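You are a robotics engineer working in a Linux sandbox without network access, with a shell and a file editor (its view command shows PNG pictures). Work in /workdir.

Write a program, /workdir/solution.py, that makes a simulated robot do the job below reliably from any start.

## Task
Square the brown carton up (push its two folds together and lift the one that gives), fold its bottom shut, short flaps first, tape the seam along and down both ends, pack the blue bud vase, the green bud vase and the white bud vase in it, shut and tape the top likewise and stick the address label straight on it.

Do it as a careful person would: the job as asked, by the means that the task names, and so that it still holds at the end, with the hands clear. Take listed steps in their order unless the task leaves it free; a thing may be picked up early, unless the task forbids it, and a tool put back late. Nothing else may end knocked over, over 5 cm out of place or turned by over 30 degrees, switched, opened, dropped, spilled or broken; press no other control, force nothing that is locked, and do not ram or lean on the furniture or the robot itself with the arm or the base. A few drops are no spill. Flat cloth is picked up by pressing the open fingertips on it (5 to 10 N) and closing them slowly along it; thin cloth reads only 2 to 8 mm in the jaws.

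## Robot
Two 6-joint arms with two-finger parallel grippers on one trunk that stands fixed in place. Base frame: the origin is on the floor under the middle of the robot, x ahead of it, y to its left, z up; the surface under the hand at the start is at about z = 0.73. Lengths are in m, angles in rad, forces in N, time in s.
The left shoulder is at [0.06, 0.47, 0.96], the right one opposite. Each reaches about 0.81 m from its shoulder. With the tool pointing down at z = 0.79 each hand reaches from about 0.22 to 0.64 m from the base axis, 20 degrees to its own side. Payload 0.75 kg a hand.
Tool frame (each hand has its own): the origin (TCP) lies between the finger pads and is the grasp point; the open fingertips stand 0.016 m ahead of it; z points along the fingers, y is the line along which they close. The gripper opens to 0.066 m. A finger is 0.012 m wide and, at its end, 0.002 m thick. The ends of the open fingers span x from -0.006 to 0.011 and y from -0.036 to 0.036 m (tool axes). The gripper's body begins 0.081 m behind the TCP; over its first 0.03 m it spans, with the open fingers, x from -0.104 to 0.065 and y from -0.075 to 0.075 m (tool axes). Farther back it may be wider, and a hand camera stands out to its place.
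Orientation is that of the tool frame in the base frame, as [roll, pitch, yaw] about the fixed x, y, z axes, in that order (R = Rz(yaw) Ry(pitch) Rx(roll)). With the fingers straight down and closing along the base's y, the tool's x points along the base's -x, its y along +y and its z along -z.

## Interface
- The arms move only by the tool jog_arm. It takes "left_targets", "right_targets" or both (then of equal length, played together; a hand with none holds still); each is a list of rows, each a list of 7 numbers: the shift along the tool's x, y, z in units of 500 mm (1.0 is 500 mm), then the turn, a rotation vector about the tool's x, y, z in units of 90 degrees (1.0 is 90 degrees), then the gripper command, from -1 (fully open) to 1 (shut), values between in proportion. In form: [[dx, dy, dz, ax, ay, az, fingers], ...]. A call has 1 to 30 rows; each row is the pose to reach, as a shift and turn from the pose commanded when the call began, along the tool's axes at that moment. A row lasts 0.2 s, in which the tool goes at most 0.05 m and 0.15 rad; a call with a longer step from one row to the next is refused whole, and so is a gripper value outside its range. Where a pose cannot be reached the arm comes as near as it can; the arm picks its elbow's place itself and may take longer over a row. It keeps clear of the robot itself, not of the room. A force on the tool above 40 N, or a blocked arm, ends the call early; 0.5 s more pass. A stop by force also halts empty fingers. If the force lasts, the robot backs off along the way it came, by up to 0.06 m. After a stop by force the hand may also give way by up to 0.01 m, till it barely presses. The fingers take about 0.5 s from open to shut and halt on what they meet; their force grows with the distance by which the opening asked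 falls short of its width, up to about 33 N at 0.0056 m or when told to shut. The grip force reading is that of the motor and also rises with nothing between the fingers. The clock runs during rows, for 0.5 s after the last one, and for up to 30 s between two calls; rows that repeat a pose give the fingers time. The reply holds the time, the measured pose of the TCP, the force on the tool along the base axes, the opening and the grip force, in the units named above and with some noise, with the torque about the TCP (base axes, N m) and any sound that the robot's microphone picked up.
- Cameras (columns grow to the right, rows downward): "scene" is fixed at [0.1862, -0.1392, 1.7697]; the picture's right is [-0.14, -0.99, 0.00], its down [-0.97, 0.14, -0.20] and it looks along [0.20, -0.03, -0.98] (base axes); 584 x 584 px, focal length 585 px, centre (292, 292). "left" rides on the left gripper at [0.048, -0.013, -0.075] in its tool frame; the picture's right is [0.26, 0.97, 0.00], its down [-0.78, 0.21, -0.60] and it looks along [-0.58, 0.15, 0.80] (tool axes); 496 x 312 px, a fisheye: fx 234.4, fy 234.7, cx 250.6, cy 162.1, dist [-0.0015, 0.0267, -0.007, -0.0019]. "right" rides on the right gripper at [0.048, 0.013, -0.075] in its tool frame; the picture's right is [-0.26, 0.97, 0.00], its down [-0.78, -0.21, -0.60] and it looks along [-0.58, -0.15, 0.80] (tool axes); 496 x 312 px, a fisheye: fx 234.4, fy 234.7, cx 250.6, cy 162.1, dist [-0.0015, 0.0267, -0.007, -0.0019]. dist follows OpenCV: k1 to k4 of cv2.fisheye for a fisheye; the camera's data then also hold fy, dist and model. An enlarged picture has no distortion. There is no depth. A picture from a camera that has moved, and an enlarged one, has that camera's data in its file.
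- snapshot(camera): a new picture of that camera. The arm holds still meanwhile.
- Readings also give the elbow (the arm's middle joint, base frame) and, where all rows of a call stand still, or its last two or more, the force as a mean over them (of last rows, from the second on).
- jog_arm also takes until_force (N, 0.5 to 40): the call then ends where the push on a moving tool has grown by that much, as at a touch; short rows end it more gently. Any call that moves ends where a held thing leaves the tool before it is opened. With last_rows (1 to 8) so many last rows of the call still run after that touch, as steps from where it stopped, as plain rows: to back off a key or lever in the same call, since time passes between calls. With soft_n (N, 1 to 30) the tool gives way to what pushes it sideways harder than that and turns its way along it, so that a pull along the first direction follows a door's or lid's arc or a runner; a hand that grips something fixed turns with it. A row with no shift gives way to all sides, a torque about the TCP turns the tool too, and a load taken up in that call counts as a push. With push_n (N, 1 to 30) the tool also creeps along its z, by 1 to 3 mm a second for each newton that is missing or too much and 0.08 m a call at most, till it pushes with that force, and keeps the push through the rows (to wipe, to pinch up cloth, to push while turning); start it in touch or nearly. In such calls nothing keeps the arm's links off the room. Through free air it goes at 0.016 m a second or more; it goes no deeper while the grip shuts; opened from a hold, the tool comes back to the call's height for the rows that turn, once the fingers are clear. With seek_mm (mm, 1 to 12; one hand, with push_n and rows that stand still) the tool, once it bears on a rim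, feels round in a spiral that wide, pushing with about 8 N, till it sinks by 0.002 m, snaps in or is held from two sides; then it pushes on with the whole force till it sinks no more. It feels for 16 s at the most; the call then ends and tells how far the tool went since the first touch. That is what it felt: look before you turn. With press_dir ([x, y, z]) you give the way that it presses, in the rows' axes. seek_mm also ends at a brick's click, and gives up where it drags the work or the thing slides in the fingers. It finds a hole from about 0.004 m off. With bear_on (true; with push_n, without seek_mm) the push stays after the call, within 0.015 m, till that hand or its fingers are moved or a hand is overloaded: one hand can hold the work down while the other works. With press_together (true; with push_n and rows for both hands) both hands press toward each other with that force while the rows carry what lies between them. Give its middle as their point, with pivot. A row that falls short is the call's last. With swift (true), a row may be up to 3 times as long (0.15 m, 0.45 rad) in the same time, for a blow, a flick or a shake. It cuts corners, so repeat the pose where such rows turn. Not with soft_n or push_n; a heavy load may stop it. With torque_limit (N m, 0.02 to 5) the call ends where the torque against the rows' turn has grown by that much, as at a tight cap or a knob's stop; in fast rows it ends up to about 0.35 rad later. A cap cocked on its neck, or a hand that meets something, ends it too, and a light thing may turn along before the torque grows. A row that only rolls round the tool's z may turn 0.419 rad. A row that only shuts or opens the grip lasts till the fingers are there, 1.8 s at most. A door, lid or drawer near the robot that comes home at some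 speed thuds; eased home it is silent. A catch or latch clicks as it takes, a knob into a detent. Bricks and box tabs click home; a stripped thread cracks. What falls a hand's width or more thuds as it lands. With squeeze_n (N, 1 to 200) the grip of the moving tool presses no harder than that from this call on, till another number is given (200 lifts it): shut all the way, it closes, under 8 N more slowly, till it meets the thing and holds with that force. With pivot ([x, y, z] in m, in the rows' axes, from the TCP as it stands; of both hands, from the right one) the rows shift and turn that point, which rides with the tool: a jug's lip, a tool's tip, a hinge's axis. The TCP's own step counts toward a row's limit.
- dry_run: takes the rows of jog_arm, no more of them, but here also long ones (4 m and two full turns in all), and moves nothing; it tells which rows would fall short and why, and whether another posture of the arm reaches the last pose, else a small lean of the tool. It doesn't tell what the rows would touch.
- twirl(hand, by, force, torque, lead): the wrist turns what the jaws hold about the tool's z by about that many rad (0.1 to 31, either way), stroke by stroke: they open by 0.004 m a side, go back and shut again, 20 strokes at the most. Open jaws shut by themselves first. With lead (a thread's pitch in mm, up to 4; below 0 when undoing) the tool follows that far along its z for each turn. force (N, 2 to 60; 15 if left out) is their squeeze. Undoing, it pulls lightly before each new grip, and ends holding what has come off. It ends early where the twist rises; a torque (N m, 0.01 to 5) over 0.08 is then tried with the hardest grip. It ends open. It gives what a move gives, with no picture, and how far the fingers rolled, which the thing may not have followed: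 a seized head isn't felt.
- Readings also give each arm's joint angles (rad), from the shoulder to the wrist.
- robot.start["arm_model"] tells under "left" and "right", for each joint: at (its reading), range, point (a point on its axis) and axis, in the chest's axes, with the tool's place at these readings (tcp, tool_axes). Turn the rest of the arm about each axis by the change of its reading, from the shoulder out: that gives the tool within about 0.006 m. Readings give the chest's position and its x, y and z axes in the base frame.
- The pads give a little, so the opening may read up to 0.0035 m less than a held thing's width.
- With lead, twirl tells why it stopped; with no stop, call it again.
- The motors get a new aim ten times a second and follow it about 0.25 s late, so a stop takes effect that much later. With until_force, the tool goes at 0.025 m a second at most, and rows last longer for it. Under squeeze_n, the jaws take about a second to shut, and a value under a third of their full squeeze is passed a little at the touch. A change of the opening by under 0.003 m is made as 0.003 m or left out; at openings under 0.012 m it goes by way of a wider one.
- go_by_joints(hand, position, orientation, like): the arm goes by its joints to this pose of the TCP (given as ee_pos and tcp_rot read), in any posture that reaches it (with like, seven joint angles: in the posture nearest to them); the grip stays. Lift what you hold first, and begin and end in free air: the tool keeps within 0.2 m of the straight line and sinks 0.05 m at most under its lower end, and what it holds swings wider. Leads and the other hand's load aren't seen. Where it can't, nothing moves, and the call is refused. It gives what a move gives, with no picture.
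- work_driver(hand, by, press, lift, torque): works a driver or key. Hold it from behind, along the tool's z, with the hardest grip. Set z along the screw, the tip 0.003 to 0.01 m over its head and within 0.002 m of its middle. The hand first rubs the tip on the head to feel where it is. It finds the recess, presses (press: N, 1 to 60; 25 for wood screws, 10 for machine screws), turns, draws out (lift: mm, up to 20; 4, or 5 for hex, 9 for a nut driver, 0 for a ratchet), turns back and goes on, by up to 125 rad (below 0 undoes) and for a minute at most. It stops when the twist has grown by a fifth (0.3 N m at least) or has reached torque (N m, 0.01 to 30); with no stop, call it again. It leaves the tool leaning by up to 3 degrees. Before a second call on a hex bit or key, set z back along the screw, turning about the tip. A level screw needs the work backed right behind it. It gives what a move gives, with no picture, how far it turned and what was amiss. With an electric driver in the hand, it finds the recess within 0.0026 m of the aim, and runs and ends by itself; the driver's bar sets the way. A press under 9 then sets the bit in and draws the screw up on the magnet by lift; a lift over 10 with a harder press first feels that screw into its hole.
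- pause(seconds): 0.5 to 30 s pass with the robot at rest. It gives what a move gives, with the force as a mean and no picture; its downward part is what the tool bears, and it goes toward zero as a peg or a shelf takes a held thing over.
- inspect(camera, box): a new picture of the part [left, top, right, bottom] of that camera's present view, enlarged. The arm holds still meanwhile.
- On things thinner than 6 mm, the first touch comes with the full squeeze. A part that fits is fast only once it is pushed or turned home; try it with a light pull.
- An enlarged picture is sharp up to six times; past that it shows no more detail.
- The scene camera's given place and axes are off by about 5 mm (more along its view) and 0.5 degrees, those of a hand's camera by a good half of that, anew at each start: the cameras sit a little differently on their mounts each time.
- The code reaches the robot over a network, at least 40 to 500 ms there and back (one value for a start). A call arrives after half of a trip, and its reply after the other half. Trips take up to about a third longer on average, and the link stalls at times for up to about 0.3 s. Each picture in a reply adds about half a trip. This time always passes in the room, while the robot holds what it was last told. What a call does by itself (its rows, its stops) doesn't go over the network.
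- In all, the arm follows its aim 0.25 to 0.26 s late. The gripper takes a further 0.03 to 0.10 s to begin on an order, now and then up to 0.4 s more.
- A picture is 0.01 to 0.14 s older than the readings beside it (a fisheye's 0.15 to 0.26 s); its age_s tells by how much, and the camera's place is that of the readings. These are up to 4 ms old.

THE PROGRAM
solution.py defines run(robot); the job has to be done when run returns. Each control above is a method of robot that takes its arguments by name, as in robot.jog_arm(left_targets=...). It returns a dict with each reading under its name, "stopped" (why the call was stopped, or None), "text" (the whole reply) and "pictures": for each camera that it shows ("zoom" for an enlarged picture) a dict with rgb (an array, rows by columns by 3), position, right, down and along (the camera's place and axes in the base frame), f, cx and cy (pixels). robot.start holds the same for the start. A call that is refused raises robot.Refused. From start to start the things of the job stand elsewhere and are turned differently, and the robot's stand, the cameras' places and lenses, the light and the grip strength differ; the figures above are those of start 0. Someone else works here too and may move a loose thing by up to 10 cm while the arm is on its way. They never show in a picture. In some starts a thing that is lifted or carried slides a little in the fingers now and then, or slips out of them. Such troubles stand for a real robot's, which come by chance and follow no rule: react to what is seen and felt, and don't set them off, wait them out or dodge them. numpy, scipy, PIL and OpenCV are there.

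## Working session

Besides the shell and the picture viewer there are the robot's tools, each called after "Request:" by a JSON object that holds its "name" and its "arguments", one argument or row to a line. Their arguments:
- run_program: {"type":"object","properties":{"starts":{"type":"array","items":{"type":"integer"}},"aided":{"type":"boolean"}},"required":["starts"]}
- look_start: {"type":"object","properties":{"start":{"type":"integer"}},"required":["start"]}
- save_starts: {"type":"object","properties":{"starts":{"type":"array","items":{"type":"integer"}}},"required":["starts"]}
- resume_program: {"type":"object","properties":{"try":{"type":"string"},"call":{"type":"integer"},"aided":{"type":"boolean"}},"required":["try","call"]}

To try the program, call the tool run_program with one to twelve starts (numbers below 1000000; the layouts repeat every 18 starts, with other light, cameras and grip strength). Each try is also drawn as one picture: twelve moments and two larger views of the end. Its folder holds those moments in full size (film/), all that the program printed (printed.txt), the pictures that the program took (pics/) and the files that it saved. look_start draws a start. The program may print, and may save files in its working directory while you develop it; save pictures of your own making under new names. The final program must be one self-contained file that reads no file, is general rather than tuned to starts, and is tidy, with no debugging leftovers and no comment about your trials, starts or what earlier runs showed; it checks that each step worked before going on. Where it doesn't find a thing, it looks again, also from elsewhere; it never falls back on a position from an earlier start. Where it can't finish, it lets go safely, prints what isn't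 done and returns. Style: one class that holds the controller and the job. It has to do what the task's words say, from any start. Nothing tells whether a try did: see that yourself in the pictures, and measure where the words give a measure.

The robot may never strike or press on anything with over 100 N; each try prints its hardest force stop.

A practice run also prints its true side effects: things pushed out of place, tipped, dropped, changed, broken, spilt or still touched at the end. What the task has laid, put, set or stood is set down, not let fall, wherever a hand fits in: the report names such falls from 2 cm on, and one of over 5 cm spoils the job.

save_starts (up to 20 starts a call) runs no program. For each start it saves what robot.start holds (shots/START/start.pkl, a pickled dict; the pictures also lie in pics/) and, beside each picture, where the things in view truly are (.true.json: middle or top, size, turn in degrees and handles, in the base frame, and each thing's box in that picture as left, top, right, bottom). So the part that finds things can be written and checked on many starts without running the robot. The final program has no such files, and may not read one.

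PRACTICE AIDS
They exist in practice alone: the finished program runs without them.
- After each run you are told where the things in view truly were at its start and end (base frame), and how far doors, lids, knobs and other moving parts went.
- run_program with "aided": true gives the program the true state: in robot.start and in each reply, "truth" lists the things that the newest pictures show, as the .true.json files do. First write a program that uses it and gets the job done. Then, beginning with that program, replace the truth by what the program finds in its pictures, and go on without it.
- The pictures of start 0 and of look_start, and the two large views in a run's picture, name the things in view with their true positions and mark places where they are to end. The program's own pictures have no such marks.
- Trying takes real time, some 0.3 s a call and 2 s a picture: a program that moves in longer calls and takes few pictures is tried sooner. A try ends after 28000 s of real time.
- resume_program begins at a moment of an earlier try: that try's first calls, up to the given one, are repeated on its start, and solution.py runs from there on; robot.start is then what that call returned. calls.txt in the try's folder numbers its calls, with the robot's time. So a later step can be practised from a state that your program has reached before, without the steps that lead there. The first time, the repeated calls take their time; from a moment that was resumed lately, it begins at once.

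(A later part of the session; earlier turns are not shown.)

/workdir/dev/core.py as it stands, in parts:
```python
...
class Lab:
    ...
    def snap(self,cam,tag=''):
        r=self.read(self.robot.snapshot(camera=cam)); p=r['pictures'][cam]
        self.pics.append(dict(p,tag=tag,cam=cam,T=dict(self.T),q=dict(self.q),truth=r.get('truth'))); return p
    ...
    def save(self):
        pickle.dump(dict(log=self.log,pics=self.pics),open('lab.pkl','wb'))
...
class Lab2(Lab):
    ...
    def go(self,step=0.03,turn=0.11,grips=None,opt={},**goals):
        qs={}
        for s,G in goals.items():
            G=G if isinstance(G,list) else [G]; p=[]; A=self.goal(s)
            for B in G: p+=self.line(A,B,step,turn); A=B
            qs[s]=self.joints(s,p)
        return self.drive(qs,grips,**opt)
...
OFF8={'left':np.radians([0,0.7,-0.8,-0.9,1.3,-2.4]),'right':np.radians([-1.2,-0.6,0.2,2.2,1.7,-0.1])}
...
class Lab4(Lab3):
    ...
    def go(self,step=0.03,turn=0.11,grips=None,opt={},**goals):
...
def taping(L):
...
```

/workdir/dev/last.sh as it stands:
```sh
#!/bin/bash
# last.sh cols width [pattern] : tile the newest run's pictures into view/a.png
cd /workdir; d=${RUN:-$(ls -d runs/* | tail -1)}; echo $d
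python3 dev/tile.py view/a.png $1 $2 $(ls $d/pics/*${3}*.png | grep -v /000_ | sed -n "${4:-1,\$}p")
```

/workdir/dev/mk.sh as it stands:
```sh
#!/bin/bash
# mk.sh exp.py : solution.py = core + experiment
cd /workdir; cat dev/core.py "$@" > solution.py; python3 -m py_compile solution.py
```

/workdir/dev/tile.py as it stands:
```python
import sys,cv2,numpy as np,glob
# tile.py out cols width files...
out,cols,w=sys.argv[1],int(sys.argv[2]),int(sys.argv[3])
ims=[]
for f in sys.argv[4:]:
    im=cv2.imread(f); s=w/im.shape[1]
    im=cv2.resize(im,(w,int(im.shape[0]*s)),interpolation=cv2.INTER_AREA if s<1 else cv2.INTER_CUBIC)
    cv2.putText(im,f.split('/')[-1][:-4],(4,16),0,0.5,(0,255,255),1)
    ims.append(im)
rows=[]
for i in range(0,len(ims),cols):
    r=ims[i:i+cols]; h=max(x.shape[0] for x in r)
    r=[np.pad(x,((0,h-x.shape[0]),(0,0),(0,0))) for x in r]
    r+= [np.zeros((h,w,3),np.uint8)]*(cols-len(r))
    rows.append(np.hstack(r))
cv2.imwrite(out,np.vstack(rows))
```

Request:
{"name": "resume_program", "arguments": {
  "try": "049_start8",
  "call": 106,
  "aided": true
}}

```text
start 8: the program ran to its end; ended at 209 s after 16 calls; force stops 0; side effects: parcel back bottom is still touched; parcel gun is still touched; picture: runs/050_start8/film.png
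truly, at the start (base frame, m): brown carton middle [0.401, -0.127, 0.732], turned -82.0 degrees; bud vase middle [0.348, 0.215, 0.777], turned 75.0 degrees; brown carton inside top [0.359, -0.133, 0.798], turned -82.0 degrees; bud vase middle [0.331, 0.12, 0.777], turned 75.0 degrees; bud vase middle [0.42, 0.15, 0.777], turned 75.0 degrees; address label middle [0.538, 0.106, 0.805], turned -89.0 degrees; brown carton left wall middle [0.396, -0.092, 0.738], turned to 2.0 degrees (shut 90.0, open 0.0); brown carton front bottom flap middle [0.321, -0.138, 0.732], turned to 0.0 degrees (shut 90.0, open 0.0); brown carton left bottom flap middle [0.319, -0.103, 0.738], turned to 0.0 degrees (shut 90.0, open 0.0); brown carton back wall middle [0.42, -0.255, 0.74], turned to 178.0 degrees (shut 90.0, open 0.0); brown carton back bottom flap middle [0.339, -0.267, 0.74], turned to 0.0 degrees (shut 90.0, open 0.0); brown carton left top flap middle [0.473, -0.081, 0.738], turned to 0.0 degrees (shut 90.0, open 0.0); brown carton front top flap middle [0.482, -0.115, 0.732], turned to 0.0 degrees (shut 90.0, open 0.0); vase board middle [0.377, 0.157, 0.736], turned -105.0 degrees; brown carton back top flap middle [0.5, -0.244, 0.74], turned to 0.0 degrees (shut 90.0, open 0.0); label feeder middle [0.57, 0.106, 0.767], turned -89.0 degrees
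truly, at the end (base frame, m): brown carton middle [0.395, -0.238, 0.844], turned -24.0 degrees; bud vase middle [0.348, 0.215, 0.777], turned 75.0 degrees; brown carton inside top [0.423, -0.176, 0.884], turned -24.0 degrees; bud vase middle [0.331, 0.12, 0.777], turned 75.0 degrees; bud vase middle [0.42, 0.15, 0.777], turned 75.0 degrees; address label middle [0.538, 0.106, 0.805], turned -89.0 degrees; brown carton back bottom flap middle [0.439, -0.146, 0.889], turned to 90.4 degrees (shut 90.0, open 0.0); red tape gun middle [0.149, -0.049, 0.941], turned -25.0 degrees; brown carton back wall middle [0.452, -0.118, 0.84], turned to 91.3 degrees (shut 90.0, open 0.0); brown carton left bottom flap middle [0.361, -0.149, 0.886], turned to 90.0 degrees (shut 90.0, open 0.0); brown carton front bottom flap middle [0.409, -0.207, 0.891], turned to 90.3 degrees (shut 90.0, open 0.0); brown carton right bottom flap middle [0.487, -0.204, 0.886], turned to 90.2 degrees (shut 90.0, open 0.0); brown carton left wall middle [0.331, -0.136, 0.842], turned to 88.7 degrees (shut 90.0, open 0.0); brown carton back top flap middle [0.447, -0.13, 0.761], turned to 20.1 degrees (shut 90.0, open 0.0); brown carton left top flap middle [0.33, -0.138, 0.764], turned to -0.0 degrees (shut 90.0, open 0.0); brown carton front top flap middle [0.392, -0.243, 0.763], turned to -5.2 degrees (shut 90.0, open 0.0)
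truly, parts that move: brown carton left wall turns from 90 (shut) to 0 (open) degrees: 2 at the start, 2 to 88.7 on the way, 88.7 at the end; brown carton front bottom flap turns from 90 (shut) to 0 (open) degrees: 0 at the start, 0 to 90.4 on the way, 90.3 at the end; brown carton left bottom flap turns from 90 (shut) to 0 (open) degrees: 0 at the start, 0 to 90 on the way, 90 at the end; brown carton back wall turns from 90 (shut) to 0 (open) degrees: 178 at the start, 91.3 to 178 on the way, 91.3 at the end; brown carton back bottom flap turns from 90 (shut) to 0 (open) degrees: 0 at the start, 0 to 90.4 on the way, 90.4 at the end; brown carton left top flap turns from 90 (shut) to 0 (open) degrees: 0 at the start, 0 to 0 on the way, -0 at the end; brown carton front top flap turns from 90 (shut) to 0 (open) degrees: 0 at the start, -7.3 to 0 on the way, -5.2 at the end; brown carton back top flap turns from 90 (shut) to 0 (open) degrees: 0 at the start, 0 to 20.1 on the way, 20.1 at the end
   box [-0.    -0.015 -0.047] yaw 0.3 tilt 1.5 {'bbf': 90.4, 'fbf': 90.4}    gun  slip deg [ 0.1 -2.1  1.3] roller err [0 1 8] roller [ 0.083 -0.007  0.015] open 0.0221 Fr [ -3. -11.  -1.] e [ 1.  2. -4.]
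   >> ['heard: rip']
   box [-0.    -0.015 -0.047] yaw 0.1 tilt 1.4 {'bbf': 90.4, 'fbf': 90.4}    gun  slip deg [ 0.9 -1.7  1.5] roller err [0 1 8] roller [ 0.089 -0.004  0.015] open 0.0219 Fr [1. 3. 7.] e [15. -7.  5.]
   >> ['heard: rip']
   box [-0.    -0.015 -0.047] yaw 0.1 tilt 1.4 {'bbf': 90.4, 'fbf': 90.4}    gun  slip deg [-1.  -2.3  6.4] roller err [ 1 15 11] roller [ 0.078 -0.003  0.015] open 0.0232 Fr [1. 3. 9.] e [17. -6.  8.]
   box [-0.    -0.015 -0.047] yaw 0.1 tilt 1.4 {'bbf': 90.4, 'fbf': 90.4}    gun  slip deg [-2.4 -2.4 10.2] roller err [ 0 26 12] roller [ 0.077 -0.001  0.015] open 0.0246 Fr [ 1. -9. 10.] e [16. -6. 10.]
   box [-0.    -0.015 -0.047] yaw 0.1 tilt 1.4 {'bbf': 90.4, 'fbf': 90.4}    gun  slip deg [-6.  -2.6 13. ] roller err [-1 36 12] roller [ 0.076 -0.003  0.016] open 0.0255 Fr [-0.  2. 13.] e [15. -4. 13.]
   >> ['heard: rip']
0.13
   box [ 0.    -0.015 -0.046] yaw 0.1 tilt 1.8 {'bbf': 90.4, 'fbf': 90.4}    gun  slip deg [ 2.3  0.1 -4.5] roller err [ -5 -19   1] roller [ 0.144 -0.022 -0.059] open 0.0225 Fr [  1. -10.   0.] e [-1.  5.  4.]
0.145
   box [ 0.    -0.015 -0.046] yaw 0.1 tilt 1.8 {'bbf': 90.4, 'fbf': 90.4}    gun  slip deg [ 3.  -0.2 -4.5] roller err [ -6 -18   2] roller [ 0.158 -0.019 -0.063] open 0.023 Fr [  4. -11.  -0.] e [1. 3. 1.]
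   >> ['heard: snap']
0.19
   box [ 0.    -0.015 -0.046] yaw 0.1 tilt 1.8 {'bbf': 90.4, 'fbf': 90.3}    gun  slip deg [ 2.9 -0.4 -4.5] roller err [ -6 -18   4] roller [ 0.205 -0.019 -0.061] open 0.023 Fr [  6. -12.  -0.] e [-0.  5.  3.]
```

```bash
cd /workdir; sed -n '63,126p;165,226p' dev/core.py; ls runs/049_start8; cut -c1-250 runs/048_start8/printed.txt | head -30; cat dev/e28.py
```

```text
class Lab:
    def __init__(self,robot):
        self.robot=robot; self.log=[]; self.truth={}; self.pics=[]
        self.T={}; self.q={}; self.F={}; self.open={}
        r=robot.start
        if 'left_ee_pos' not in r: r=robot.pause(seconds=0.5)
        self.read(r)
        self.cmd={s:self.T[s].copy() for s in SIDES}
        self.grip={s:-1.0 for s in SIDES}
    def read(self,r):
        self.last=r; self.time=r.get('time',getattr(self,'time',0))
        for s in SIDES:
            if s+'_ee_pos' in r:
                self.T[s]=pose(r[s+'_ee_pos'],Rot.from_euler('xyz',r[s+'_tcp_rot']).as_matrix())
                self.q[s]=np.delete(np.array(r[s+'_joint angles']),2)
                self.F[s]=np.r_[r.get(s+'_mean force',r[s+'_force']),r[s+'_wrist_torque']]
                self.open[s]=r[s+'_opening']
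        if r.get('truth'):
            self.things=r['truth']
            for t in r['truth']: self.truth[t['name']]=t
        return r
    def note(self,kind):
        self.log.append(dict(kind=kind,cmd={s:self.cmd[s].copy() for s in SIDES},r={k:v for k,v in self.last.items() if k!='pictures'}))
    def play(self,paths,grips=None,**opt):
        n=max(len(p) for p in paths.values()); grips=grips or {}
        for i in range(0,n,30):
            args={}; end={}
            for s,p in paths.items():
                p=list(p)+[p[-1]]*(n-len(p)); g=grips.get(s,self.grip[s]); Ci=inv(self.cmd[s]); rows=[]
                for T in p[i:i+30]:
                    D=Ci@T; rows.append([float(v) for v in np.r_[D[:3,3]/0.5,rotvec(D[:3,:3])/(np.pi/2),g]]); end[s]=T
                args[s+'_targets']=rows; self.grip[s]=g
            r=self.read(self.robot.jog_arm(**args,**opt))
            for s in end: self.cmd[s]=end[s].copy()
            self.note('jog')
            if 'heard' in r['text'] and i+30<n: print('   >>',[l for l in r['text'].split('\n') if 'heard' in l])
            if r['stopped']:
                self.stopped(r,list(end)); return r
        return r
    def stopped(self,r,sides):
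        for s in sides: self.cmd[s]=self.T[s].copy()
    def line(self,A,B,step=0.03,turn=0.13):
        d,a=gap(A,B); n=max(1,int(np.ceil(max(d/step,a/turn))))
        return [blend(A,B,(i+1)/n) for i in range(n)]
    def move(self,step=0.03,turn=0.13,grips=None,opt={},**goals):
        paths={}
        for s,G in goals.items():
            G=G if isinstance(G,list) else [G]; p=[]; A=self.cmd[s]
            for B in G: p+=self.line(A,B,step,turn); A=B
            paths[s]=p
        return self.play(paths,grips,**opt)
    def fingers(self,s,g,**opt): return self.play({s:[self.cmd[s]]*2},{s:g},**opt)
    def snap(self,cam,tag=''):
        r=self.read(self.robot.snapshot(camera=cam)); p=r['pictures'][cam]
        self.pics.append(dict(p,tag=tag,cam=cam,T=dict(self.T),q=dict(self.q),truth=r.get('truth'))); return p
    def zoom(self,cam,box,tag=''):
        r=self.read(self.robot.inspect(camera=cam,box=[int(b) for b in box])); p=r['pictures']['zoom']
        self.pics.append(dict(p,tag=tag,cam=cam+'z',T=dict(self.T),q=dict(self.q),truth=r.get('truth'))); return p
    def zoom_at(self,P,half=0.15,tag=''):
        c=self.scene; u=project(c,P)[0]; h=half*c['f']/np.dot(np.array(P)-c['position'],c['along'])
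        u=np.clip(u,h,584-h)
        return self.zoom('scene',[u[0]-h,u[1]-h,u[0]+h,u[1]+h],tag)
    def save(self):
        pickle.dump(dict(log=self.log,pics=self.pics),open('lab.pkl','wb'))
class Lab2(Lab):
    def __init__(self,robot,off=None,state=None):
        super().__init__(robot)
        self.off=off or {s:np.zeros(6) for s in SIDES}
        self.aim={s:self.q[s].copy() for s in SIDES}; self.dir={s:np.zeros(6) for s in SIDES}
        self.cmd={s:fk(s,self.q[s]+sag(s,self.q[s])) for s in SIDES}
        self.scene=robot.start['pictures'].get('scene'); self.calls=0
        if state: self.__dict__.update(pickle.load(open(state,'rb')))
    def mark(self,name):
        self.read(self.robot.pause(seconds=0.5))
        pickle.dump({k:getattr(self,k) for k in('off','aim','dir','cmd','grip','scene','truth')+tuple(getattr(self,'keep',()))},open(name+'.pkl','wb')); print('MARK',name,self.last['time'])
    def at(self,s): return fk(s,self.q[s]+self.off[s])
    def goal(self,s): return fk(s,self.aim[s]+self.off[s])
    def joints(self,s,path):
        out=[]; q=self.aim[s]+self.off[s]
        for T in path:
            n=ik(s,T,q)
            if n is None or (n-self.off[s]<QMIN).any() or (n-self.off[s]>QMAX).any(): raise RuntimeError(f'{s} cannot reach {T[:3,3]} {n}')
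            q=n; out.append(q-self.off[s])
        return out
    def drive(self,qs,grips=None,**opt):
        n=max(len(p) for p in qs.values()); P={}
        for s,p in qs.items():
            P[s]=[]
            for q in list(p)+[p[-1]]*(n-len(p)):
                self.dir[s]=np.clip(self.dir[s]+(q-self.aim[s])/0.003,-1,1); self.aim[s]=q
                P[s].append(fk(s,q+sag(s,q)+FRICTION*self.dir[s]))
        rows={s:[] for s in P}
        for i in range(n):
            prev={s:P[s][i-1] if i else self.cmd[s] for s in P}
            g=np.array([gap(prev[s],P[s][i]) for s in P]).max(0); k=int(max(g[0]/0.048,g[1]/0.145))+1
            for s in P: rows[s]+=[blend(prev[s],P[s][i],(j+1)/k) for j in range(k)]
        r=self.play(rows,grips,**opt)
        extra=[l for l in r['text'].split('\n') if not l.startswith(('left_','right_','time','chest','left joints','right joints'))]
        if extra: print('   >>',extra)
        return r
    def stopped(self,r,sides):
        for s in sides:
            self.aim[s]=self.q[s].copy(); self.dir[s]*=0; self.cmd[s]=self.T[s].copy()
    def go(self,step=0.03,turn=0.11,grips=None,opt={},**goals):
        qs={}
        for s,G in goals.items():
            G=G if isinstance(G,list) else [G]; p=[]; A=self.goal(s)
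            for B in G: p+=self.line(A,B,step,turn); A=B
            qs[s]=self.joints(s,p)
        return self.drive(qs,grips,**opt)
    def swing(self,grips=None,**goals):
        qs={}
        for s,T in goals.items():
            q=ik(s,T,np.array([0.5,0,1.5,0,1.2,0]))-self.off[s]; n=len(jointpath(s,self.aim[s],q,0.04,0.13)); qs[s]=[self.aim[s]+(q-self.aim[s])*(i+1)/n for i in range(n)]
        return self.drive(qs,grips)
    def err(self,s,tag=''):
        print(f'  {tag} {s} at',np.round(self.at(s)[:3,3],4),'err mm',np.round((self.at(s)[:3,3]-self.goal(s)[:3,3])*1000,1),'F',np.round(self.F[s][:3]),'open',self.open[s])
    def show(self,tag='',cam='scene',at=None,half=0.2):
        self.zoom_at(at,half,tag) if at is not None else self.snap(cam,tag)
        o=[]
        for t in sorted(self.things,key=lambda t:t['name']):
            n=t['name']
            if 'now' in t: o.append(''.join(w[0] for w in n.split()[2:])+'=%.3g'%t['now'])
            elif n in('brown carton','red tape gun') or 'tape' in n: o.append(f"{n} {t.get('centre')} yaw {t.get('yaw')} tilt {t.get('tilt')};")
        print(f"[{self.time}] {tag}:",' '.join(o))
OFF8={'left':np.radians([0,0.7,-0.8,-0.9,1.3,-2.4]),'right':np.radians([-1.2,-0.6,0.2,2.2,1.7,-0.1])}
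calls.txt
film
film.png
held.pkl
lab.pkl
pics
printed.txt
solution.py
   box [ 0.    -0.    -0.045] yaw 0.2 tilt 0.4 {'fbf': 90.4, 'bbf': 90.4}    gun  slip deg [ 1.9  0.1 -0.3] roller err [ 0 -2 -3] roller [-0.134 -0.005 -0.048] open 0.0219 Fr [-23.  -2.  -7.] e [ 3. -1.  1.]
   >> ['heard: rip']
   box [-0.    -0.    -0.045] yaw 0.2 tilt 0.4 {'fbf': 90.4, 'bbf': 90.4}    gun  slip deg [-1.2  0.1 -0.2] roller err [ 0 -3  0] roller [-0.092 -0.001  0.017] open 0.0219 Fr [8. 0. 7.] e [ 2.  1. -2.]
f 0
   e [ 1.4 -0.6  0.3] [18.6  3.3  0.2]
f 2
   e [ 0.1 -2.4  0.8] [16.6  3.5  2. ]
f 4
   >> ['heard: rip']
   e [-0.1 -2.1  0.4] [15.1  4.1  3.3]
f 6
   >> ['heard: rip']
   e [-1.6 -1.7 -0.4] [14.5  3.8  4.4]
f 8
   >> ['heard: rip']
   e [-1.5 -1.8 -0.2] [14.1  3.6  7.4]
   >> ['heard: rip']
   box [-0.    -0.001 -0.045] yaw 0.1 tilt 0.5 {'fbf': 90.4, 'bbf': 90.4}    gun  slip deg [ 0.5 -0.4 -0.3] roller err [-1 -3  2] roller [0.008 0.008 0.017] open 0.0219 Fr [12.  3. 12.] e [-6. -1. -1.]
   box [-0.    -0.001 -0.045] yaw 0.1 tilt 0.4 {'bbf': 90.4, 'fbf': 90.4}    gun  slip deg [ 0.7 -0.4 -0.5] roller err [-1 -3  1] roller [0.009 0.008 0.017] open 0.0219 Fr [10.  3. 10.] e [-7. -1. -1.]
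   >> ['heard: rip, rip']
   box [-0.    -0.001 -0.045] yaw -0.0 tilt 0.6 {'bbf': 90.4, 'fbf': 90.4}    gun  slip deg [-0.  -1.3  1.6] roller err [0 2 7] roller [0.082 0.005 0.017] open 0.0219 Fr [ 2. -0. 12.] e [-1.  2. -3.]
MARK edge 185.7
   >> ['heard: rip']
   box [-0.001  0.001 -0.044] yaw -0.1 tilt 0.0 {'bbf': 90.4, 'fbf': 90.3}    gun  slip deg [ 0.9 -0.6  0.5] roller err [ 1 -3  6] roller [ 0.118  0.004 -0.003] open 0.0219 Fr [1. 2. 3.] e [ 1.  1. -4.]
   box [-0.003  0.001 -0.044] yaw -0.2 tilt 0.1 {'bbf': 90.4, 'fbf': 90.3}    gun  slip deg [ 1.1 -0.5  0.2] roller err [ 0 -3  5] roller [ 0.114  0.007 -0.061] open 0.0219 Fr [0. 3. 1.] e [ 2. -1. -4.]
   box [-0.004  0.001 -0.044] yaw -0.4 tilt 0.2 {'bbf': 90.3, 'fbf': 90.3}    gun  slip deg [ 1.  -1.   0.2] roller err [ 0 -3  6] roller [ 0.114  0.004 -0.051] open 0.0219 Fr [-2. 14. -9.] e [2. 0. 5.]
   box [-0.006  0.001 -0.044] yaw -0.6 tilt 0.1 {'bbf': 90.3, 'fbf': 90.3}    gun  slip deg [ 1.4 -1.  -0.1] roller err [-1 -3  5] roller [ 0.116  0.    -0.049] open 0.0219 Fr [ -2.   2. -12.] e [2. 1. 6.]
   box [-0.027  0.002 -0.044] yaw -0.4 tilt 0.1 {'bbf': 90.3, 'fbf': 90.3}    gun  slip deg [ 1.6 -0.9 -0.1] roller err [ 0 -3  4] roller [ 0.114 -0.003 -0.049] open 0.0219 Fr [ 3. -1. -7.] e [2. 3. 7.]
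   >> ['heard: snap']
   box [-0.027  0.002 -0.044] yaw -0.4 tilt 0.1 {'bbf': 90.3, 'fbf': 90.3}    gun  slip deg [ 0.2 -1.2 -0.3] roller err [-1 -3  7] roller [ 0.164  0.003 -0.05 ] open 0.0219 Fr [ -0. -13.  -3.] e [1. 4. 0.]
def run(robot):
    L=Lab4(robot,OFF8,'/workdir/runs/047_start8/gun.pkl')
    try:
        F,W,V,g,look=taping(L); look(-0.1)
        L.go(right=[g(-0.13,0.03,95),g(-0.095,0.03,85),g(-0.095,0.02,85)],step=0.01); look(-0.1)
        for i,f in enumerate((0,2,4,6,8)):
            x=-0.095+0.018*i; print('f',f); L.go(right=[g(x,0.017,85,0,-f),g(x+0.018,0.017,85,0,-f)],step=0.006); print('   e',np.round((L.at('right')[:3,3]-L.goal('right')[:3,3])*1000,1),L.F['right'][:3])
        L.go(right=[g(0.0,0.017,85,2,-12)],step=0.008); look(0)
        T=L.goal('left'); L.go(left=[shifted(T,Z*0.01),shifted(T,Z*0.03+V(0.02,0,0)),shifted(T,Z*0.03+V(0.04,-0.1,0))]); look(0)
        L.go(left=pose(W(0.14,-0.17,0.02),tool(-85*D2R,45*D2R,0)))
        L.go(right=[g(0.09,0.016,60,3,-10)],step=0.008); look(0.0); L.snap('left'); L.mark('edge')
        L.go(right=[g(0.106,0.017,50,3,-4),g(0.116,0.014,42,2,-1),g(0.118,0.003,35,0,-2)],step=0.005); look(0.05); L.snap('left')
        L.go(right=[g(0.114,-0.055,30,-1,-2)],step=0.008); look(0.05); L.snap('left')
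        for e in(45,60,75):
            L.go(right=[g(0.116,-0.055,e,0)],turn=0.05); look(0.05); L.snap('left')
        L.go(right=[g(0.16,-0.05,60)],step=0.01); look(0.05); L.snap('left')
    finally: L.save()
```

```bash
cd /workdir; cat > dev/e30.py <<'E'
def run(robot):
    L=Lab4(robot,OFF8,'/workdir/runs/049_start8/held.pkl')
    try:
        F,W,V,g,look=taping(L); y=-0.012
        L.go(right=[g(0.106,0.017,50,1,-4),g(0.118,0.012,42,0,-1),g(0.118,0.0,30,0,0,y),g(0.116,-0.008,25,0,0,y)],step=0.005); look(0.08,0.1)
        for f in(4,8,12):
            print('f',f); L.go(right=[g(0.115,-0.008,25,-f,0,y)],step=0.005); look(0.08,0.1)
        for z in(-0.03,-0.05):
            print('z',z); L.go(right=[g(0.115,z,25,-8,-6,y)],step=0.005); look(0.08,0.1)
        for x in(0.135,0.19): L.go(right=[g(x,-0.05,25,y=y)],step=0.006); print(x); look(0.08,0.1)
    finally: L.save()
E
dev/mk.sh dev/e30.py
```

```text
(no output)
```

Request:
{"name": "resume_program", "arguments": {
  "try": "049_start8",
  "call": 106,
  "aided": true
}}

```text
start 8: the program ran to its end; ended at 210 s after 17 calls; force stops 0; side effects: parcel back bottom is still touched; parcel gun is still touched; picture: runs/051_start8/film.png
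truly, at the start (base frame, m): brown carton middle [0.401, -0.127, 0.732], turned -82.0 degrees; bud vase middle [0.348, 0.215, 0.777], turned 75.0 degrees; brown carton inside top [0.359, -0.133, 0.798], turned -82.0 degrees; bud vase middle [0.331, 0.12, 0.777], turned 75.0 degrees; bud vase middle [0.42, 0.15, 0.777], turned 75.0 degrees; address label middle [0.538, 0.106, 0.805], turned -89.0 degrees; brown carton left wall middle [0.396, -0.092, 0.738], turned to 2.0 degrees (shut 90.0, open 0.0); brown carton front bottom flap middle [0.321, -0.138, 0.732], turned to 0.0 degrees (shut 90.0, open 0.0); brown carton left bottom flap middle [0.319, -0.103, 0.738], turned to 0.0 degrees (shut 90.0, open 0.0); brown carton back wall middle [0.42, -0.255, 0.74], turned to 178.0 degrees (shut 90.0, open 0.0); brown carton back bottom flap middle [0.339, -0.267, 0.74], turned to 0.0 degrees (shut 90.0, open 0.0); brown carton left top flap middle [0.473, -0.081, 0.738], turned to 0.0 degrees (shut 90.0, open 0.0); brown carton front top flap middle [0.482, -0.115, 0.732], turned to 0.0 degrees (shut 90.0, open 0.0); vase board middle [0.377, 0.157, 0.736], turned -105.0 degrees; brown carton back top flap middle [0.5, -0.244, 0.74], turned to 0.0 degrees (shut 90.0, open 0.0); label feeder middle [0.57, 0.106, 0.767], turned -89.0 degrees
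truly, at the end (base frame, m): brown carton middle [0.395, -0.238, 0.844], turned -24.0 degrees; bud vase middle [0.348, 0.215, 0.777], turned 75.0 degrees; brown carton inside top [0.423, -0.176, 0.884], turned -24.0 degrees; bud vase middle [0.331, 0.12, 0.777], turned 75.0 degrees; bud vase middle [0.42, 0.15, 0.777], turned 75.0 degrees; address label middle [0.538, 0.106, 0.805], turned -89.0 degrees; brown carton back bottom flap middle [0.439, -0.147, 0.889], turned to 90.4 degrees (shut 90.0, open 0.0); red tape gun middle [0.147, -0.056, 0.939], turned -26.0 degrees; brown carton back wall middle [0.453, -0.118, 0.84], turned to 91.3 degrees (shut 90.0, open 0.0); brown carton left bottom flap middle [0.361, -0.149, 0.886], turned to 90.0 degrees (shut 90.0, open 0.0); brown carton front bottom flap middle [0.409, -0.207, 0.891], turned to 90.3 degrees (shut 90.0, open 0.0); brown carton right bottom flap middle [0.487, -0.205, 0.886], turned to 90.1 degrees (shut 90.0, open 0.0); brown carton left wall middle [0.331, -0.136, 0.842], turned to 88.7 degrees (shut 90.0, open 0.0); brown carton back top flap middle [0.447, -0.13, 0.761], turned to 20.0 degrees (shut 90.0, open 0.0); brown carton left top flap middle [0.33, -0.138, 0.764], turned to -0.1 degrees (shut 90.0, open 0.0); brown carton front top flap middle [0.393, -0.243, 0.763], turned to -5.3 degrees (shut 90.0, open 0.0)
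truly, parts that move: brown carton left wall turns from 90 (shut) to 0 (open) degrees: 2 at the start, 2 to 88.7 on the way, 88.7 at the end; brown carton front bottom flap turns from 90 (shut) to 0 (open) degrees: 0 at the start, 0 to 90.4 on the way, 90.3 at the end; brown carton left bottom flap turns from 90 (shut) to 0 (open) degrees: 0 at the start, 0 to 90 on the way, 90 at the end; brown carton back wall turns from 90 (shut) to 0 (open) degrees: 178 at the start, 91.3 to 178 on the way, 91.3 at the end; brown carton back bottom flap turns from 90 (shut) to 0 (open) degrees: 0 at the start, 0 to 90.4 on the way, 90.4 at the end; brown carton left top flap turns from 90 (shut) to 0 (open) degrees: 0 at the start, -0.1 to 0 on the way, -0.1 at the end; brown carton front top flap turns from 90 (shut) to 0 (open) degrees: 0 at the start, -5.4 to 0 on the way, -5.3 at the end; brown carton back top flap turns from 90 (shut) to 0 (open) degrees: 0 at the start, 0 to 20 on the way, 20 at the end
   box [ 0.    -0.015 -0.046] yaw 0.1 tilt 1.7 {'bbf': 90.4, 'fbf': 90.3}    gun  slip deg [ 1.3 -0.5  0.4] roller err [ 0 -4  5] roller [ 0.116 -0.009 -0.01 ] open 0.0219 Fr [1. 1. 2.] e [ 0.  1. -0.]
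f 4
   box [ 0.    -0.015 -0.046] yaw 0.1 tilt 1.7 {'bbf': 90.4, 'fbf': 90.3}    gun  slip deg [ 0.8 -1.  -0.3] roller err [-1 -6  7] roller [ 0.117 -0.006 -0.012] open 0.0219 Fr [-4.  7. -3.] e [ 1. -0.  0.]
f 8
   box [ 0.    -0.015 -0.046] yaw 0.1 tilt 1.7 {'bbf': 90.4, 'fbf': 90.3}    gun  slip deg [ 0.8 -0.3 -1.6] roller err [-1 -9  4] roller [ 0.116 -0.007 -0.016] open 0.0221 Fr [-6.  7. -3.] e [ 4. -2.  1.]
f 12
   >> ['heard: rip']
   box [-0.    -0.015 -0.046] yaw 0.0 tilt 1.7 {'bbf': 90.4, 'fbf': 90.3}    gun  slip deg [ 1.5 -1.1 -4.6] roller err [ -4 -18   6] roller [ 0.117 -0.001 -0.024] open 0.023 Fr [-7.  9. -4.] e [ 9. -6. -0.]
z -0.03
   box [-0.    -0.015 -0.046] yaw 0.0 tilt 1.7 {'bbf': 90.4, 'fbf': 90.3}    gun  slip deg [ 2.4 -1.3 -4.6] roller err [ -5 -19   6] roller [ 0.117  0.004 -0.053] open 0.023 Fr [-4.  4.  2.] e [ 9. -7. -8.]
z -0.05
   box [-0.    -0.015 -0.046] yaw 0.0 tilt 1.8 {'bbf': 90.4, 'fbf': 90.3}    gun  slip deg [ 1.8 -1.3 -4.7] roller err [ -5 -19   7] roller [ 0.117  0.005 -0.076] open 0.023 Fr [-2.  4.  2.] e [  9.  -8. -10.]
0.135
   box [-0.    -0.015 -0.046] yaw 0.0 tilt 1.8 {'bbf': 90.4, 'fbf': 90.3}    gun  slip deg [ 2.3 -1.  -4.6] roller err [ -5 -18   6] roller [ 0.149 -0.011 -0.063] open 0.023 Fr [  4. -11.   0.] e [0. 5. 1.]
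   >> ['heard: snap']
0.19
   box [-0.    -0.015 -0.046] yaw 0.0 tilt 1.8 {'bbf': 90.4, 'fbf': 90.3}    gun  slip deg [ 2.3 -1.3 -4.5] roller err [ -5 -18   8] roller [ 0.204 -0.009 -0.063] open 0.023 Fr [  5. -12.   0.] e [-1.  3.  1.]
```

```bash
cd /workdir; dev/last.sh 4 380 '*zoom*' '-8,99'; ls runs/051_start8/pics | tail -20
```

```text
runs/051_start8
143_zoom.json
143_zoom.png
146_zoom.json
146_zoom.png
148_zoom.json
148_zoom.png
150_zoom.json
150_zoom.png
152_zoom.json
152_zoom.png
154_zoom.json
154_zoom.png
156_zoom.json
156_zoom.png
158_zoom.json
158_zoom.pngsed: invalid option -- '8'
Usage: sed [OPTION]... {script-only-if-no-other-script} [input-file]...

  -n, --quiet, --silent
                 suppress automatic printing of pattern space
      --debug
                 annotate program execution
  -e script, --expression=script
                 add the script to the commands to be executed
  -f script-file, --file=script-file
                 add the contents of script-file to the commands to be executed
  --follow-symlinks
                 follow symlinks when processing in place
  -i[SUFFIX], --in-place[=SUFFIX]
                 edit files in place (makes backup if SUFFIX supplied)
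  -l N, --line-length=N
                 specify the desired line-wrap length for the 'l' command
  --posix
                 disable all GNU extensions.
  -E, -r, --regexp-extended
                 use extended regular expressions in the script
                 (for portability use POSIX -E).
  -s, --separate
                 consider files as separate rather than as a single,
                 continuous long stream.
      --sandbox
                 operate in sandbox mode (disable e/r/w commands).
  -u, --unbuffered
                 load minimal amounts of data from the input files and flush
                 the output buffers more often
  -z, --null-data
                 separate lines by NUL characters
      --help     display this help and exit
      --version  output version information and exit

If no -e, --expression, -f, or --file option is given, then the first
non-option argument is taken as the sed script to interpret.  All
remaining arguments are names of input files; if no input files are
specified, then the standard input is read.

GNU sed home page: <https://www.gnu.org/software/sed/>.
General help using GNU software: <https://www.gnu.org/gethelp/>.
Traceback (most recent call last):
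  File "/workdir/dev/tile.py", line 16, in <module>
    cv2.imwrite(out,np.vstack(rows))
                    ~~~~~~~~~^^^^^^
ValueError: need at least one array to concatenate
```

```bash
cd /workdir; python3 dev/tile.py view/a.png 4 380 runs/051_start8/pics/{143,146,148,150,152,154,156,158}_zoom.png
```

```text
(no output)
```

View /workdir/view/a.png

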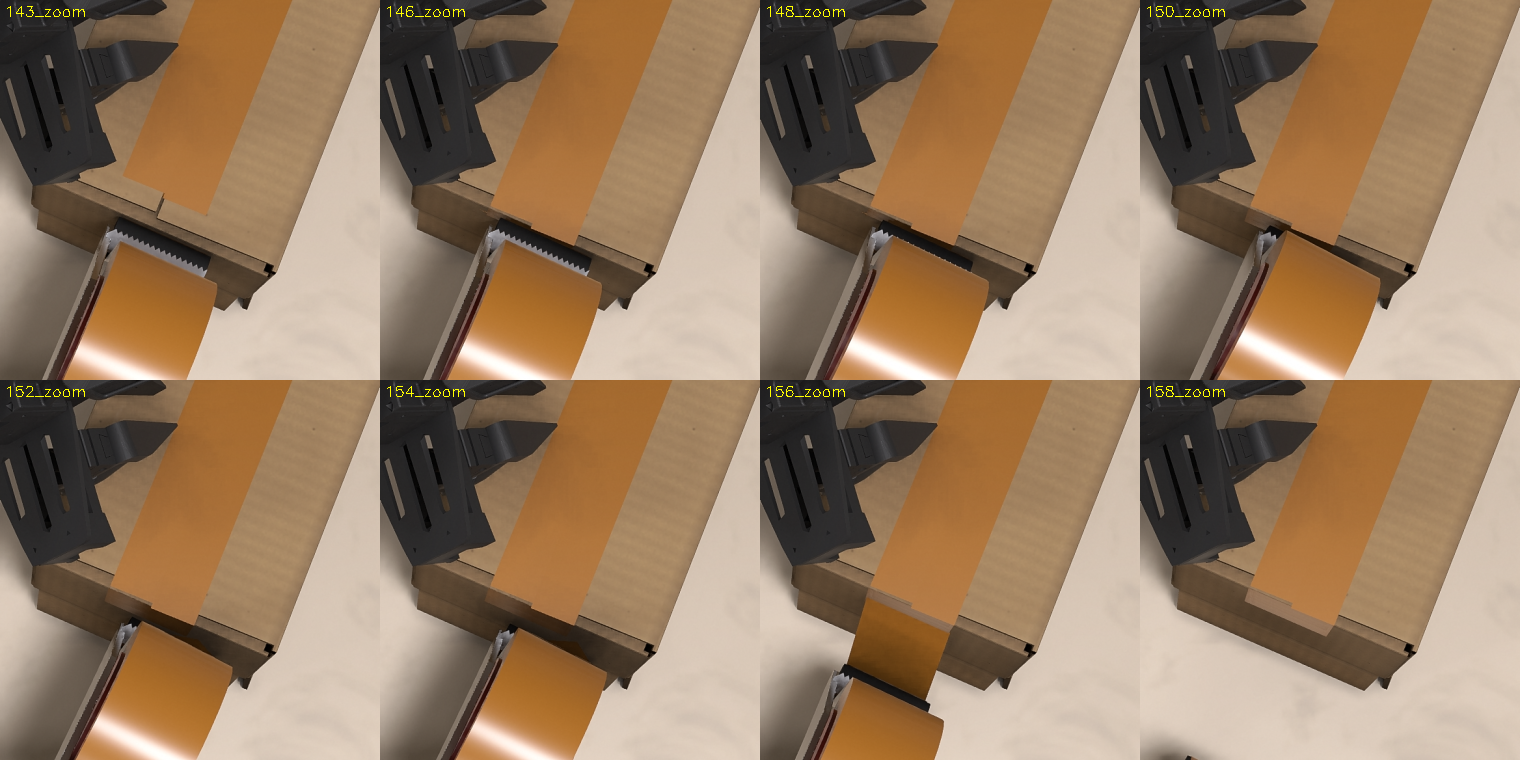

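```bash
cd /workdir; python3 -c "
import cv2,numpy as np
ims=[]
for n,b in (('146',(40,230,440,520)),('156',(40,230,440,520)),('158',(40,230,440,520))):
    im=cv2.imread(f'runs/051_start8/pics/{n}_zoom.png'); im=im[b[1]:b[3],b[0]:b[2]]; ims.append(cv2.resize(im,None,fx=1.3,fy=1.3,interpolation=cv2.INTER_CUBIC))
cv2.imwrite('view/a.png',np.hstack(ims))
"
```

```text
(no output)
```

View /workdir/view/a.png

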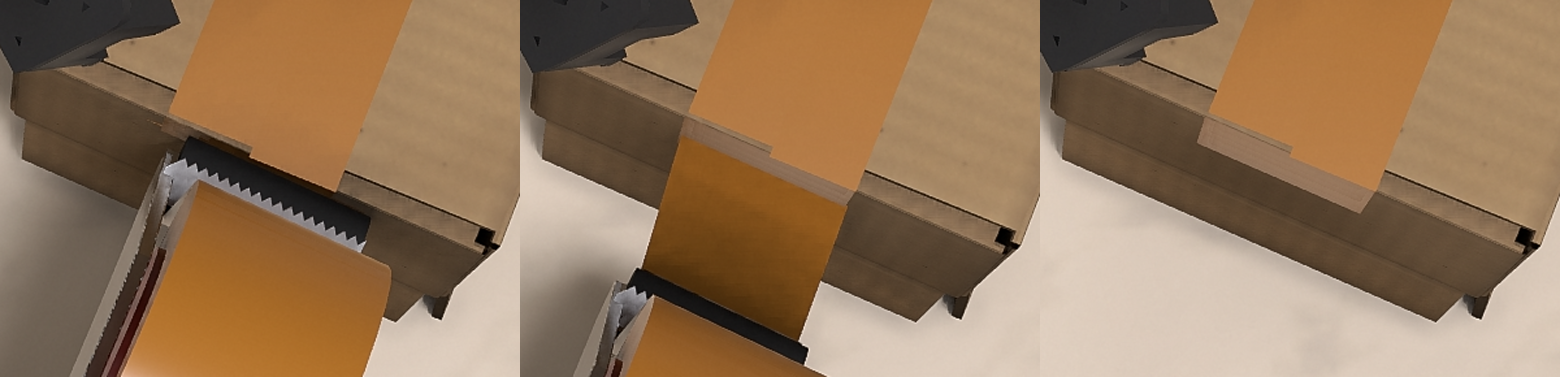

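```bash
cd /workdir; cat dev/e27.py; cut -c1-250 runs/047_start8/printed.txt | sed -n 5,30p; cat > dev/e31.py <<'E'
def run(robot):
    L=Lab4(robot,OFF8,'/workdir/runs/047_start8/gun.pkl')
    try:
        F,W,V,g,look=taping(L); look(-0.1)
        for e,f in((110,5),(110,9),(125,5),(125,9)):
            print('e,f',e,f)
            L.go(right=[g(-0.13,-0.04,e),g(-0.116,-0.04,e),g(-0.1155,-0.04,e,f)],step=0.005); look(-0.1,0.1)
            L.go(right=[g(-0.14,-0.04,e)],step=0.008); look(-0.1,0.1); L.snap('right')
    finally: L.save()
E
dev/mk.sh dev/e31.py
```

```text
def run(robot):
    L=Lab4(robot,OFF8,'/workdir/runs/037_start8/long.pkl')
    try:
        F,W,V,g,look=taping(L); L.go(left=(L.goal('left'),-Z*26))
        take_gun(L,F)
        L.air(right=[g(-0.135,-0.045,105,y=0.1),g(-0.133,-0.05,110)]); look(-0.1); L.mark('gun')
        for e,f in((110,3),(110,6),(120,6),(120,10)):
            print('try',e,f)
            L.go(right=[g(-0.13,-0.05,e),g(-0.115,-0.05,e),g(-0.113,-0.05,e,f)],step=0.006); look(-0.1)
            r=L.go(right=[g(-0.113,-0.012,e,f,1)],step=0.008); look(-0.1)
            if 'rip' in r['text']: break
            L.go(right=g(-0.13,-0.012,e))
        L.go(right=[g(-0.114,0.026,95,0,2)],step=0.008); look(-0.1)
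        L.go(right=[g(-0.1,0.024,90,2,2),g(-0.09,0.016,85,2,-8)],step=0.006); look(-0.1)
        L.go(right=[g(0.0,0.016,80,3,-10)],step=0.008); look(-0.03)
        L.mark('half')
    finally: L.save()
      TCP in gun [-0.189   0.0329 -0.0071] tilt 34.28920017069868
    gun upright slip deg [-0.9  1.6 -1.1] roller err [ 1  2 -8] roller [ 0.47  -0.364  0.865] open 0.0219 Fr [ 3. -1.  2.] e [ 1. -0. -2.]
      TCP in gun [-0.1863  0.028  -0.0061] tilt 34.62569317147532
   box [ 0.    -0.    -0.045] yaw 0.2 tilt 0.4 {'fbf': 90.4, 'bbf': 90.4}    gun  slip deg [1.6 0.1 0.3] roller err [ 0  1 -3] roller [-0.135 -0.004 -0.049] open 0.0219 Fr [-22.  -2.  -7.] e [ 1. -1.  1.]
MARK gun 160.5
try 110 3
   box [ 0.    -0.    -0.045] yaw 0.1 tilt 0.4 {'fbf': 90.4, 'bbf': 90.4}    gun  slip deg [0.1 0.1 0.5] roller err [ 1  0 -1] roller [-0.116  0.003 -0.055] open 0.0219 Fr [29. -1. -6.] e [-1. -1. -2.]
   box [ 0.    -0.    -0.045] yaw 0.1 tilt 0.4 {'fbf': 90.4, 'bbf': 90.4}    gun  slip deg [-0.2 -0.1 -0.1] roller err [ 0 -1  0] roller [-0.114 -0.002 -0.013] open 0.0219 Fr [  1.  -1. -13.] e [1. 3. 0.]
try 110 6
   box [ 0.    -0.    -0.045] yaw 0.1 tilt 0.4 {'fbf': 90.4, 'bbf': 90.4}    gun  slip deg [-0.1  0.   1.2] roller err [1 3 0] roller [-0.115  0.004 -0.055] open 0.0221 Fr [25. -1. -6.] e [-4.  1. -2.]
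   box [ 0.    -0.    -0.045] yaw 0.1 tilt 0.4 {'fbf': 90.4, 'bbf': 90.4}    gun  slip deg [0.6 0.1 1.8] roller err [ 1  5 -1] roller [-0.116 -0.003 -0.015] open 0.0221 Fr [  5.  -0. -13.] e [-3.  5.  1.]
try 120 6
   >> ['stopped in row 16 (right hand): the force on the tool passed its limit at 40 N (the readings are from after the stop); the commanded pose is now the measured one']
   box [-0.    -0.    -0.044] yaw 0.3 tilt 0.3 {'fbf': 83.0, 'bbf': 85.3}    gun  slip deg [0.9 0.9 0.3] roller err [-1  1 -4] roller [-0.115  0.003 -0.07 ] open 0.0219 Fr [-24.  -0.  -6.] e [0. 0. 0.]
   box [ 0.    -0.001 -0.045] yaw 0.3 tilt 0.5 {'fbf': 79.8, 'bbf': 83.1}    gun  slip deg [0.3 0.8 0.2] roller err [-1  1 -3] roller [-0.113 -0.008  0.006] open 0.0219 Fr [  2.  -2. -12.] e [-4.  6. 21.]
try 120 10
   >> ['stopped in row 10 (right hand): the force on the tool passed its limit at 40 N (the readings are from after the stop); the commanded pose is now the measured one']
   box [ 0.001 -0.001 -0.045] yaw 0.3 tilt 0.3 {'fbf': 72.1, 'bbf': 78.5}    gun  slip deg [0.9 0.6 0.7] roller err [ 1  1 -4] roller [-0.122 -0.003 -0.055] open 0.0219 Fr [-22.  -0.  -7.] e [0. 0. 0.]
   >> ['stopped in row 5 (right hand): the force on the tool passed its limit at 40 N (the readings are from after the stop); the commanded pose is now the measured one']
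   box [ 0.013 -0.004 -0.044] yaw 2.6 tilt 0.2 {'fbf': 63.8, 'bbf': 74.9}    gun  slip deg [-0.1  0.5  0.6] roller err [ 0  1 -2] roller [-0.104 -0.001 -0.044] open 0.0219 Fr [ 4. -1. -0.] e [0. 0. 0.]
   >> ['stopped in row 3 (right hand): the force on the tool passed its limit at 40 N (the readings are from after the stop); the commanded pose is now the measured one']
   box [ 0.013 -0.004 -0.044] yaw 2.6 tilt 0.2 {'fbf': 59.1, 'bbf': 71.9}    gun  slip deg [0.9 2.4 0.5] roller err [ 4  1 -9] roller [-0.128 -0.009 -0.027] open 0.0219 Fr [-24.  -0.  -8.] e [0. 0. 0.]
   >> ['stopped in row 4 (right hand): the force on the tool passed its limit at 40 N (the readings are from after the stop); the commanded pose is now the measured one']
   box [ 0.013 -0.004 -0.044] yaw 2.6 tilt 0.1 {'fbf': 54.5, 'bbf': 68.3}    gun  slip deg [ 0.8  2.6 -0.2] roller err [  4  -1 -10] roller [-0.124 -0.007 -0.029] open 0.0219 Fr [-23.  -1.  -7.] e [0. 0. 0.]
   >> ['stopped in row 3 (right hand): the force on the tool passed its limit at 40 N (the readings are from after the stop); the commanded pose is now the measured one']
   box [ 0.013 -0.003 -0.044] yaw 2.5 tilt 0.1 {'fbf': 52.5, 'bbf': 64.6}    gun  slip deg [0.4 2.7 0.5] roller err [ 2  1 -9] roller [-0.112  0.002 -0.054] open 0.0219 Fr [-22.  -1.  -7.] e [0. 0. 0.]
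```

Request:
{"name": "resume_program", "arguments": {
  "try": "047_start8",
  "call": 84,
  "aided": true
}}

```text
start 8: the program ran to its end; ended at 176 s after 21 calls; force stops 3, the hardest at 40 N; side effects: parcel back bottom is still touched; parcel front bottom is still touched; parcel gun is still touched; parcel gun does not stay where it was left; picture: runs/052_start8/film.png
truly, at the start (base frame, m): brown carton middle [0.401, -0.127, 0.732], turned -82.0 degrees; bud vase middle [0.348, 0.215, 0.777], turned 75.0 degrees; brown carton inside top [0.359, -0.133, 0.798], turned -82.0 degrees; bud vase middle [0.331, 0.12, 0.777], turned 75.0 degrees; bud vase middle [0.42, 0.15, 0.777], turned 75.0 degrees; address label middle [0.538, 0.106, 0.805], turned -89.0 degrees; brown carton left wall middle [0.396, -0.092, 0.738], turned to 2.0 degrees (shut 90.0, open 0.0); brown carton front bottom flap middle [0.321, -0.138, 0.732], turned to 0.0 degrees (shut 90.0, open 0.0); brown carton left bottom flap middle [0.319, -0.103, 0.738], turned to 0.0 degrees (shut 90.0, open 0.0); brown carton back wall middle [0.42, -0.255, 0.74], turned to 178.0 degrees (shut 90.0, open 0.0); brown carton back bottom flap middle [0.339, -0.267, 0.74], turned to 0.0 degrees (shut 90.0, open 0.0); brown carton left top flap middle [0.473, -0.081, 0.738], turned to 0.0 degrees (shut 90.0, open 0.0); brown carton front top flap middle [0.482, -0.115, 0.732], turned to 0.0 degrees (shut 90.0, open 0.0); vase board middle [0.377, 0.157, 0.736], turned -105.0 degrees; brown carton back top flap middle [0.5, -0.244, 0.74], turned to 0.0 degrees (shut 90.0, open 0.0); label feeder middle [0.57, 0.106, 0.767], turned -89.0 degrees
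truly, at the end (base frame, m): brown carton middle [0.388, -0.251, 0.844], turned -24.0 degrees; bud vase middle [0.348, 0.215, 0.777], turned 75.0 degrees; brown carton inside top [0.416, -0.191, 0.886], turned -24.0 degrees; bud vase middle [0.331, 0.12, 0.777], turned 75.0 degrees; bud vase middle [0.42, 0.15, 0.777], turned 75.0 degrees; address label middle [0.538, 0.106, 0.805], turned -89.0 degrees; brown carton left bottom flap middle [0.355, -0.163, 0.889], turned to 88.4 degrees (shut 90.0, open 0.0); red tape gun middle [0.642, -0.295, 0.9], turned 158.0 degrees; brown carton front bottom flap middle [0.401, -0.224, 0.905], turned to 66.6 degrees (shut 90.0, open 0.0); brown carton left wall middle [0.325, -0.149, 0.844], turned to 88.7 degrees (shut 90.0, open 0.0); brown carton back bottom flap middle [0.433, -0.16, 0.9], turned to 75.2 degrees (shut 90.0, open 0.0); brown carton back wall middle [0.446, -0.131, 0.843], turned to 91.3 degrees (shut 90.0, open 0.0); brown carton right bottom flap middle [0.48, -0.219, 0.889], turned to 88.9 degrees (shut 90.0, open 0.0); leaflet middle [0.734, -0.25, 0.863], turned -92.0 degrees; brown carton left top flap middle [0.325, -0.149, 0.766], turned to -0.0 degrees (shut 90.0, open 0.0); brown carton right wall middle [0.51, -0.233, 0.844], turned to 88.7 degrees (shut 90.0, open 0.0)
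truly, parts that move: brown carton left wall turns from 90 (shut) to 0 (open) degrees: 2 at the start, 2 to 88.7 on the way, 88.7 at the end; brown carton front bottom flap turns from 90 (shut) to 0 (open) degrees: 0 at the start, 0 to 90.4 on the way, 66.6 at the end; brown carton left bottom flap turns from 90 (shut) to 0 (open) degrees: 0 at the start, 0 to 90 on the way, 88.4 at the end; brown carton back wall turns from 90 (shut) to 0 (open) degrees: 178 at the start, 91.3 to 178 on the way, 91.3 at the end; brown carton back bottom flap turns from 90 (shut) to 0 (open) degrees: 0 at the start, 0 to 90.4 on the way, 75.2 at the end; brown carton left top flap turns from 90 (shut) to 0 (open) degrees: 0 at the start, 0 to 0 on the way, -0 at the end; brown carton front top flap turns from 90 (shut) to 0 (open) degrees: 0 at the start, 0 to 0 on the way, 0 at the end; brown carton back top flap turns from 90 (shut) to 0 (open) degrees: 0 at the start, 0 to 0 on the way, 0 at the end
   box [-0.    -0.    -0.045] yaw 0.2 tilt 0.4 {'fbf': 90.4, 'bbf': 90.4}    gun  slip deg [ 1.9  0.1 -0.3] roller err [ 0 -2 -3] roller [-0.134 -0.005 -0.048] open 0.0219 Fr [-23.  -2.  -7.] e [ 3. -1.  1.]
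e,f 110 5
   box [ 0.    -0.    -0.045] yaw 0.2 tilt 0.4 {'fbf': 90.4, 'bbf': 90.4}    gun  slip deg [-0.7 -0.1  0.2] roller err [0 0 1] roller [-0.115  0.003 -0.044] open 0.0219 Fr [25. -0. -6.] e [-2.  1. -3.]
   box [ 0.    -0.    -0.045] yaw 0.2 tilt 0.4 {'fbf': 90.4, 'bbf': 90.4}    gun  slip deg [0.7 0.2 0.3] roller err [ 0  0 -2] roller [-0.144 -0.004 -0.04 ] open 0.0219 Fr [-25.  -2.  -7.] e [ 3. -0.  0.]
e,f 110 9
   box [ 0.    -0.    -0.045] yaw 0.2 tilt 0.4 {'fbf': 90.4, 'bbf': 90.4}    gun  slip deg [-0.3 -0.   2.2] roller err [1 5 0] roller [-0.115  0.002 -0.047] open 0.0223 Fr [26. -2. -6.] e [-6.  5. -3.]
   box [-0.    -0.    -0.045] yaw 0.2 tilt 0.4 {'fbf': 90.4, 'bbf': 90.4}    gun  slip deg [1.4 0.8 0.6] roller err [ 1  1 -5] roller [-0.143 -0.005 -0.041] open 0.0219 Fr [-23.  -1.  -7.] e [ 2. -1.  1.]
e,f 125 5
   >> ['stopped in row 13 (right hand): the force on the tool passed its limit at 40 N (the readings are from after the stop); the commanded pose is now the measured one']
   box [-0.    -0.001 -0.044] yaw 0.2 tilt 0.2 {'fbf': 83.1, 'bbf': 85.5}    gun  slip deg [0.5 0.6 0.4] roller err [ 0  0 -3] roller [-0.119  0.002 -0.054] open 0.0219 Fr [-32.  -1.  -6.] e [0. 0. 0.]
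   box [-0.    -0.001 -0.044] yaw 0.2 tilt 0.2 {'fbf': 80.8, 'bbf': 83.8}    gun  slip deg [ 2.8 -1.2 -3.3] roller err [20 -5  6] roller [-0.132 -0.002 -0.034] open 0.0219 Fr [-22.   0.  -5.] e [ 3.  0. 25.]
e,f 125 9
   >> ['stopped in row 3 (right hand): the force on the tool passed its limit at 40 N (the readings are from after the stop); the commanded pose is now the measured one']
   box [-0.    -0.001 -0.044] yaw 0.2 tilt 0.2 {'fbf': 73.9, 'bbf': 79.6}    gun  slip deg [0.4 0.3 0.4] roller err [2 0 0] roller [-0.129  0.002 -0.071] open 0.0219 Fr [-4.  0. -8.] e [0. 0. 0.]
   >> ['stopped in row 3 (right hand): the force on the tool passed its limit at 40 N (the readings are from after the stop); the commanded pose is now the measured one']
   box [-0.    -0.001 -0.044] yaw 0.2 tilt 0.2 {'fbf': 66.8, 'bbf': 75.3}    gun  slip deg [1.4 0.2 0.1] roller err [ 3 -2 -1] roller [-0.12   0.003 -0.066] open 0.0219 Fr [7. 0. 0.] e [0. 0. 0.]
```

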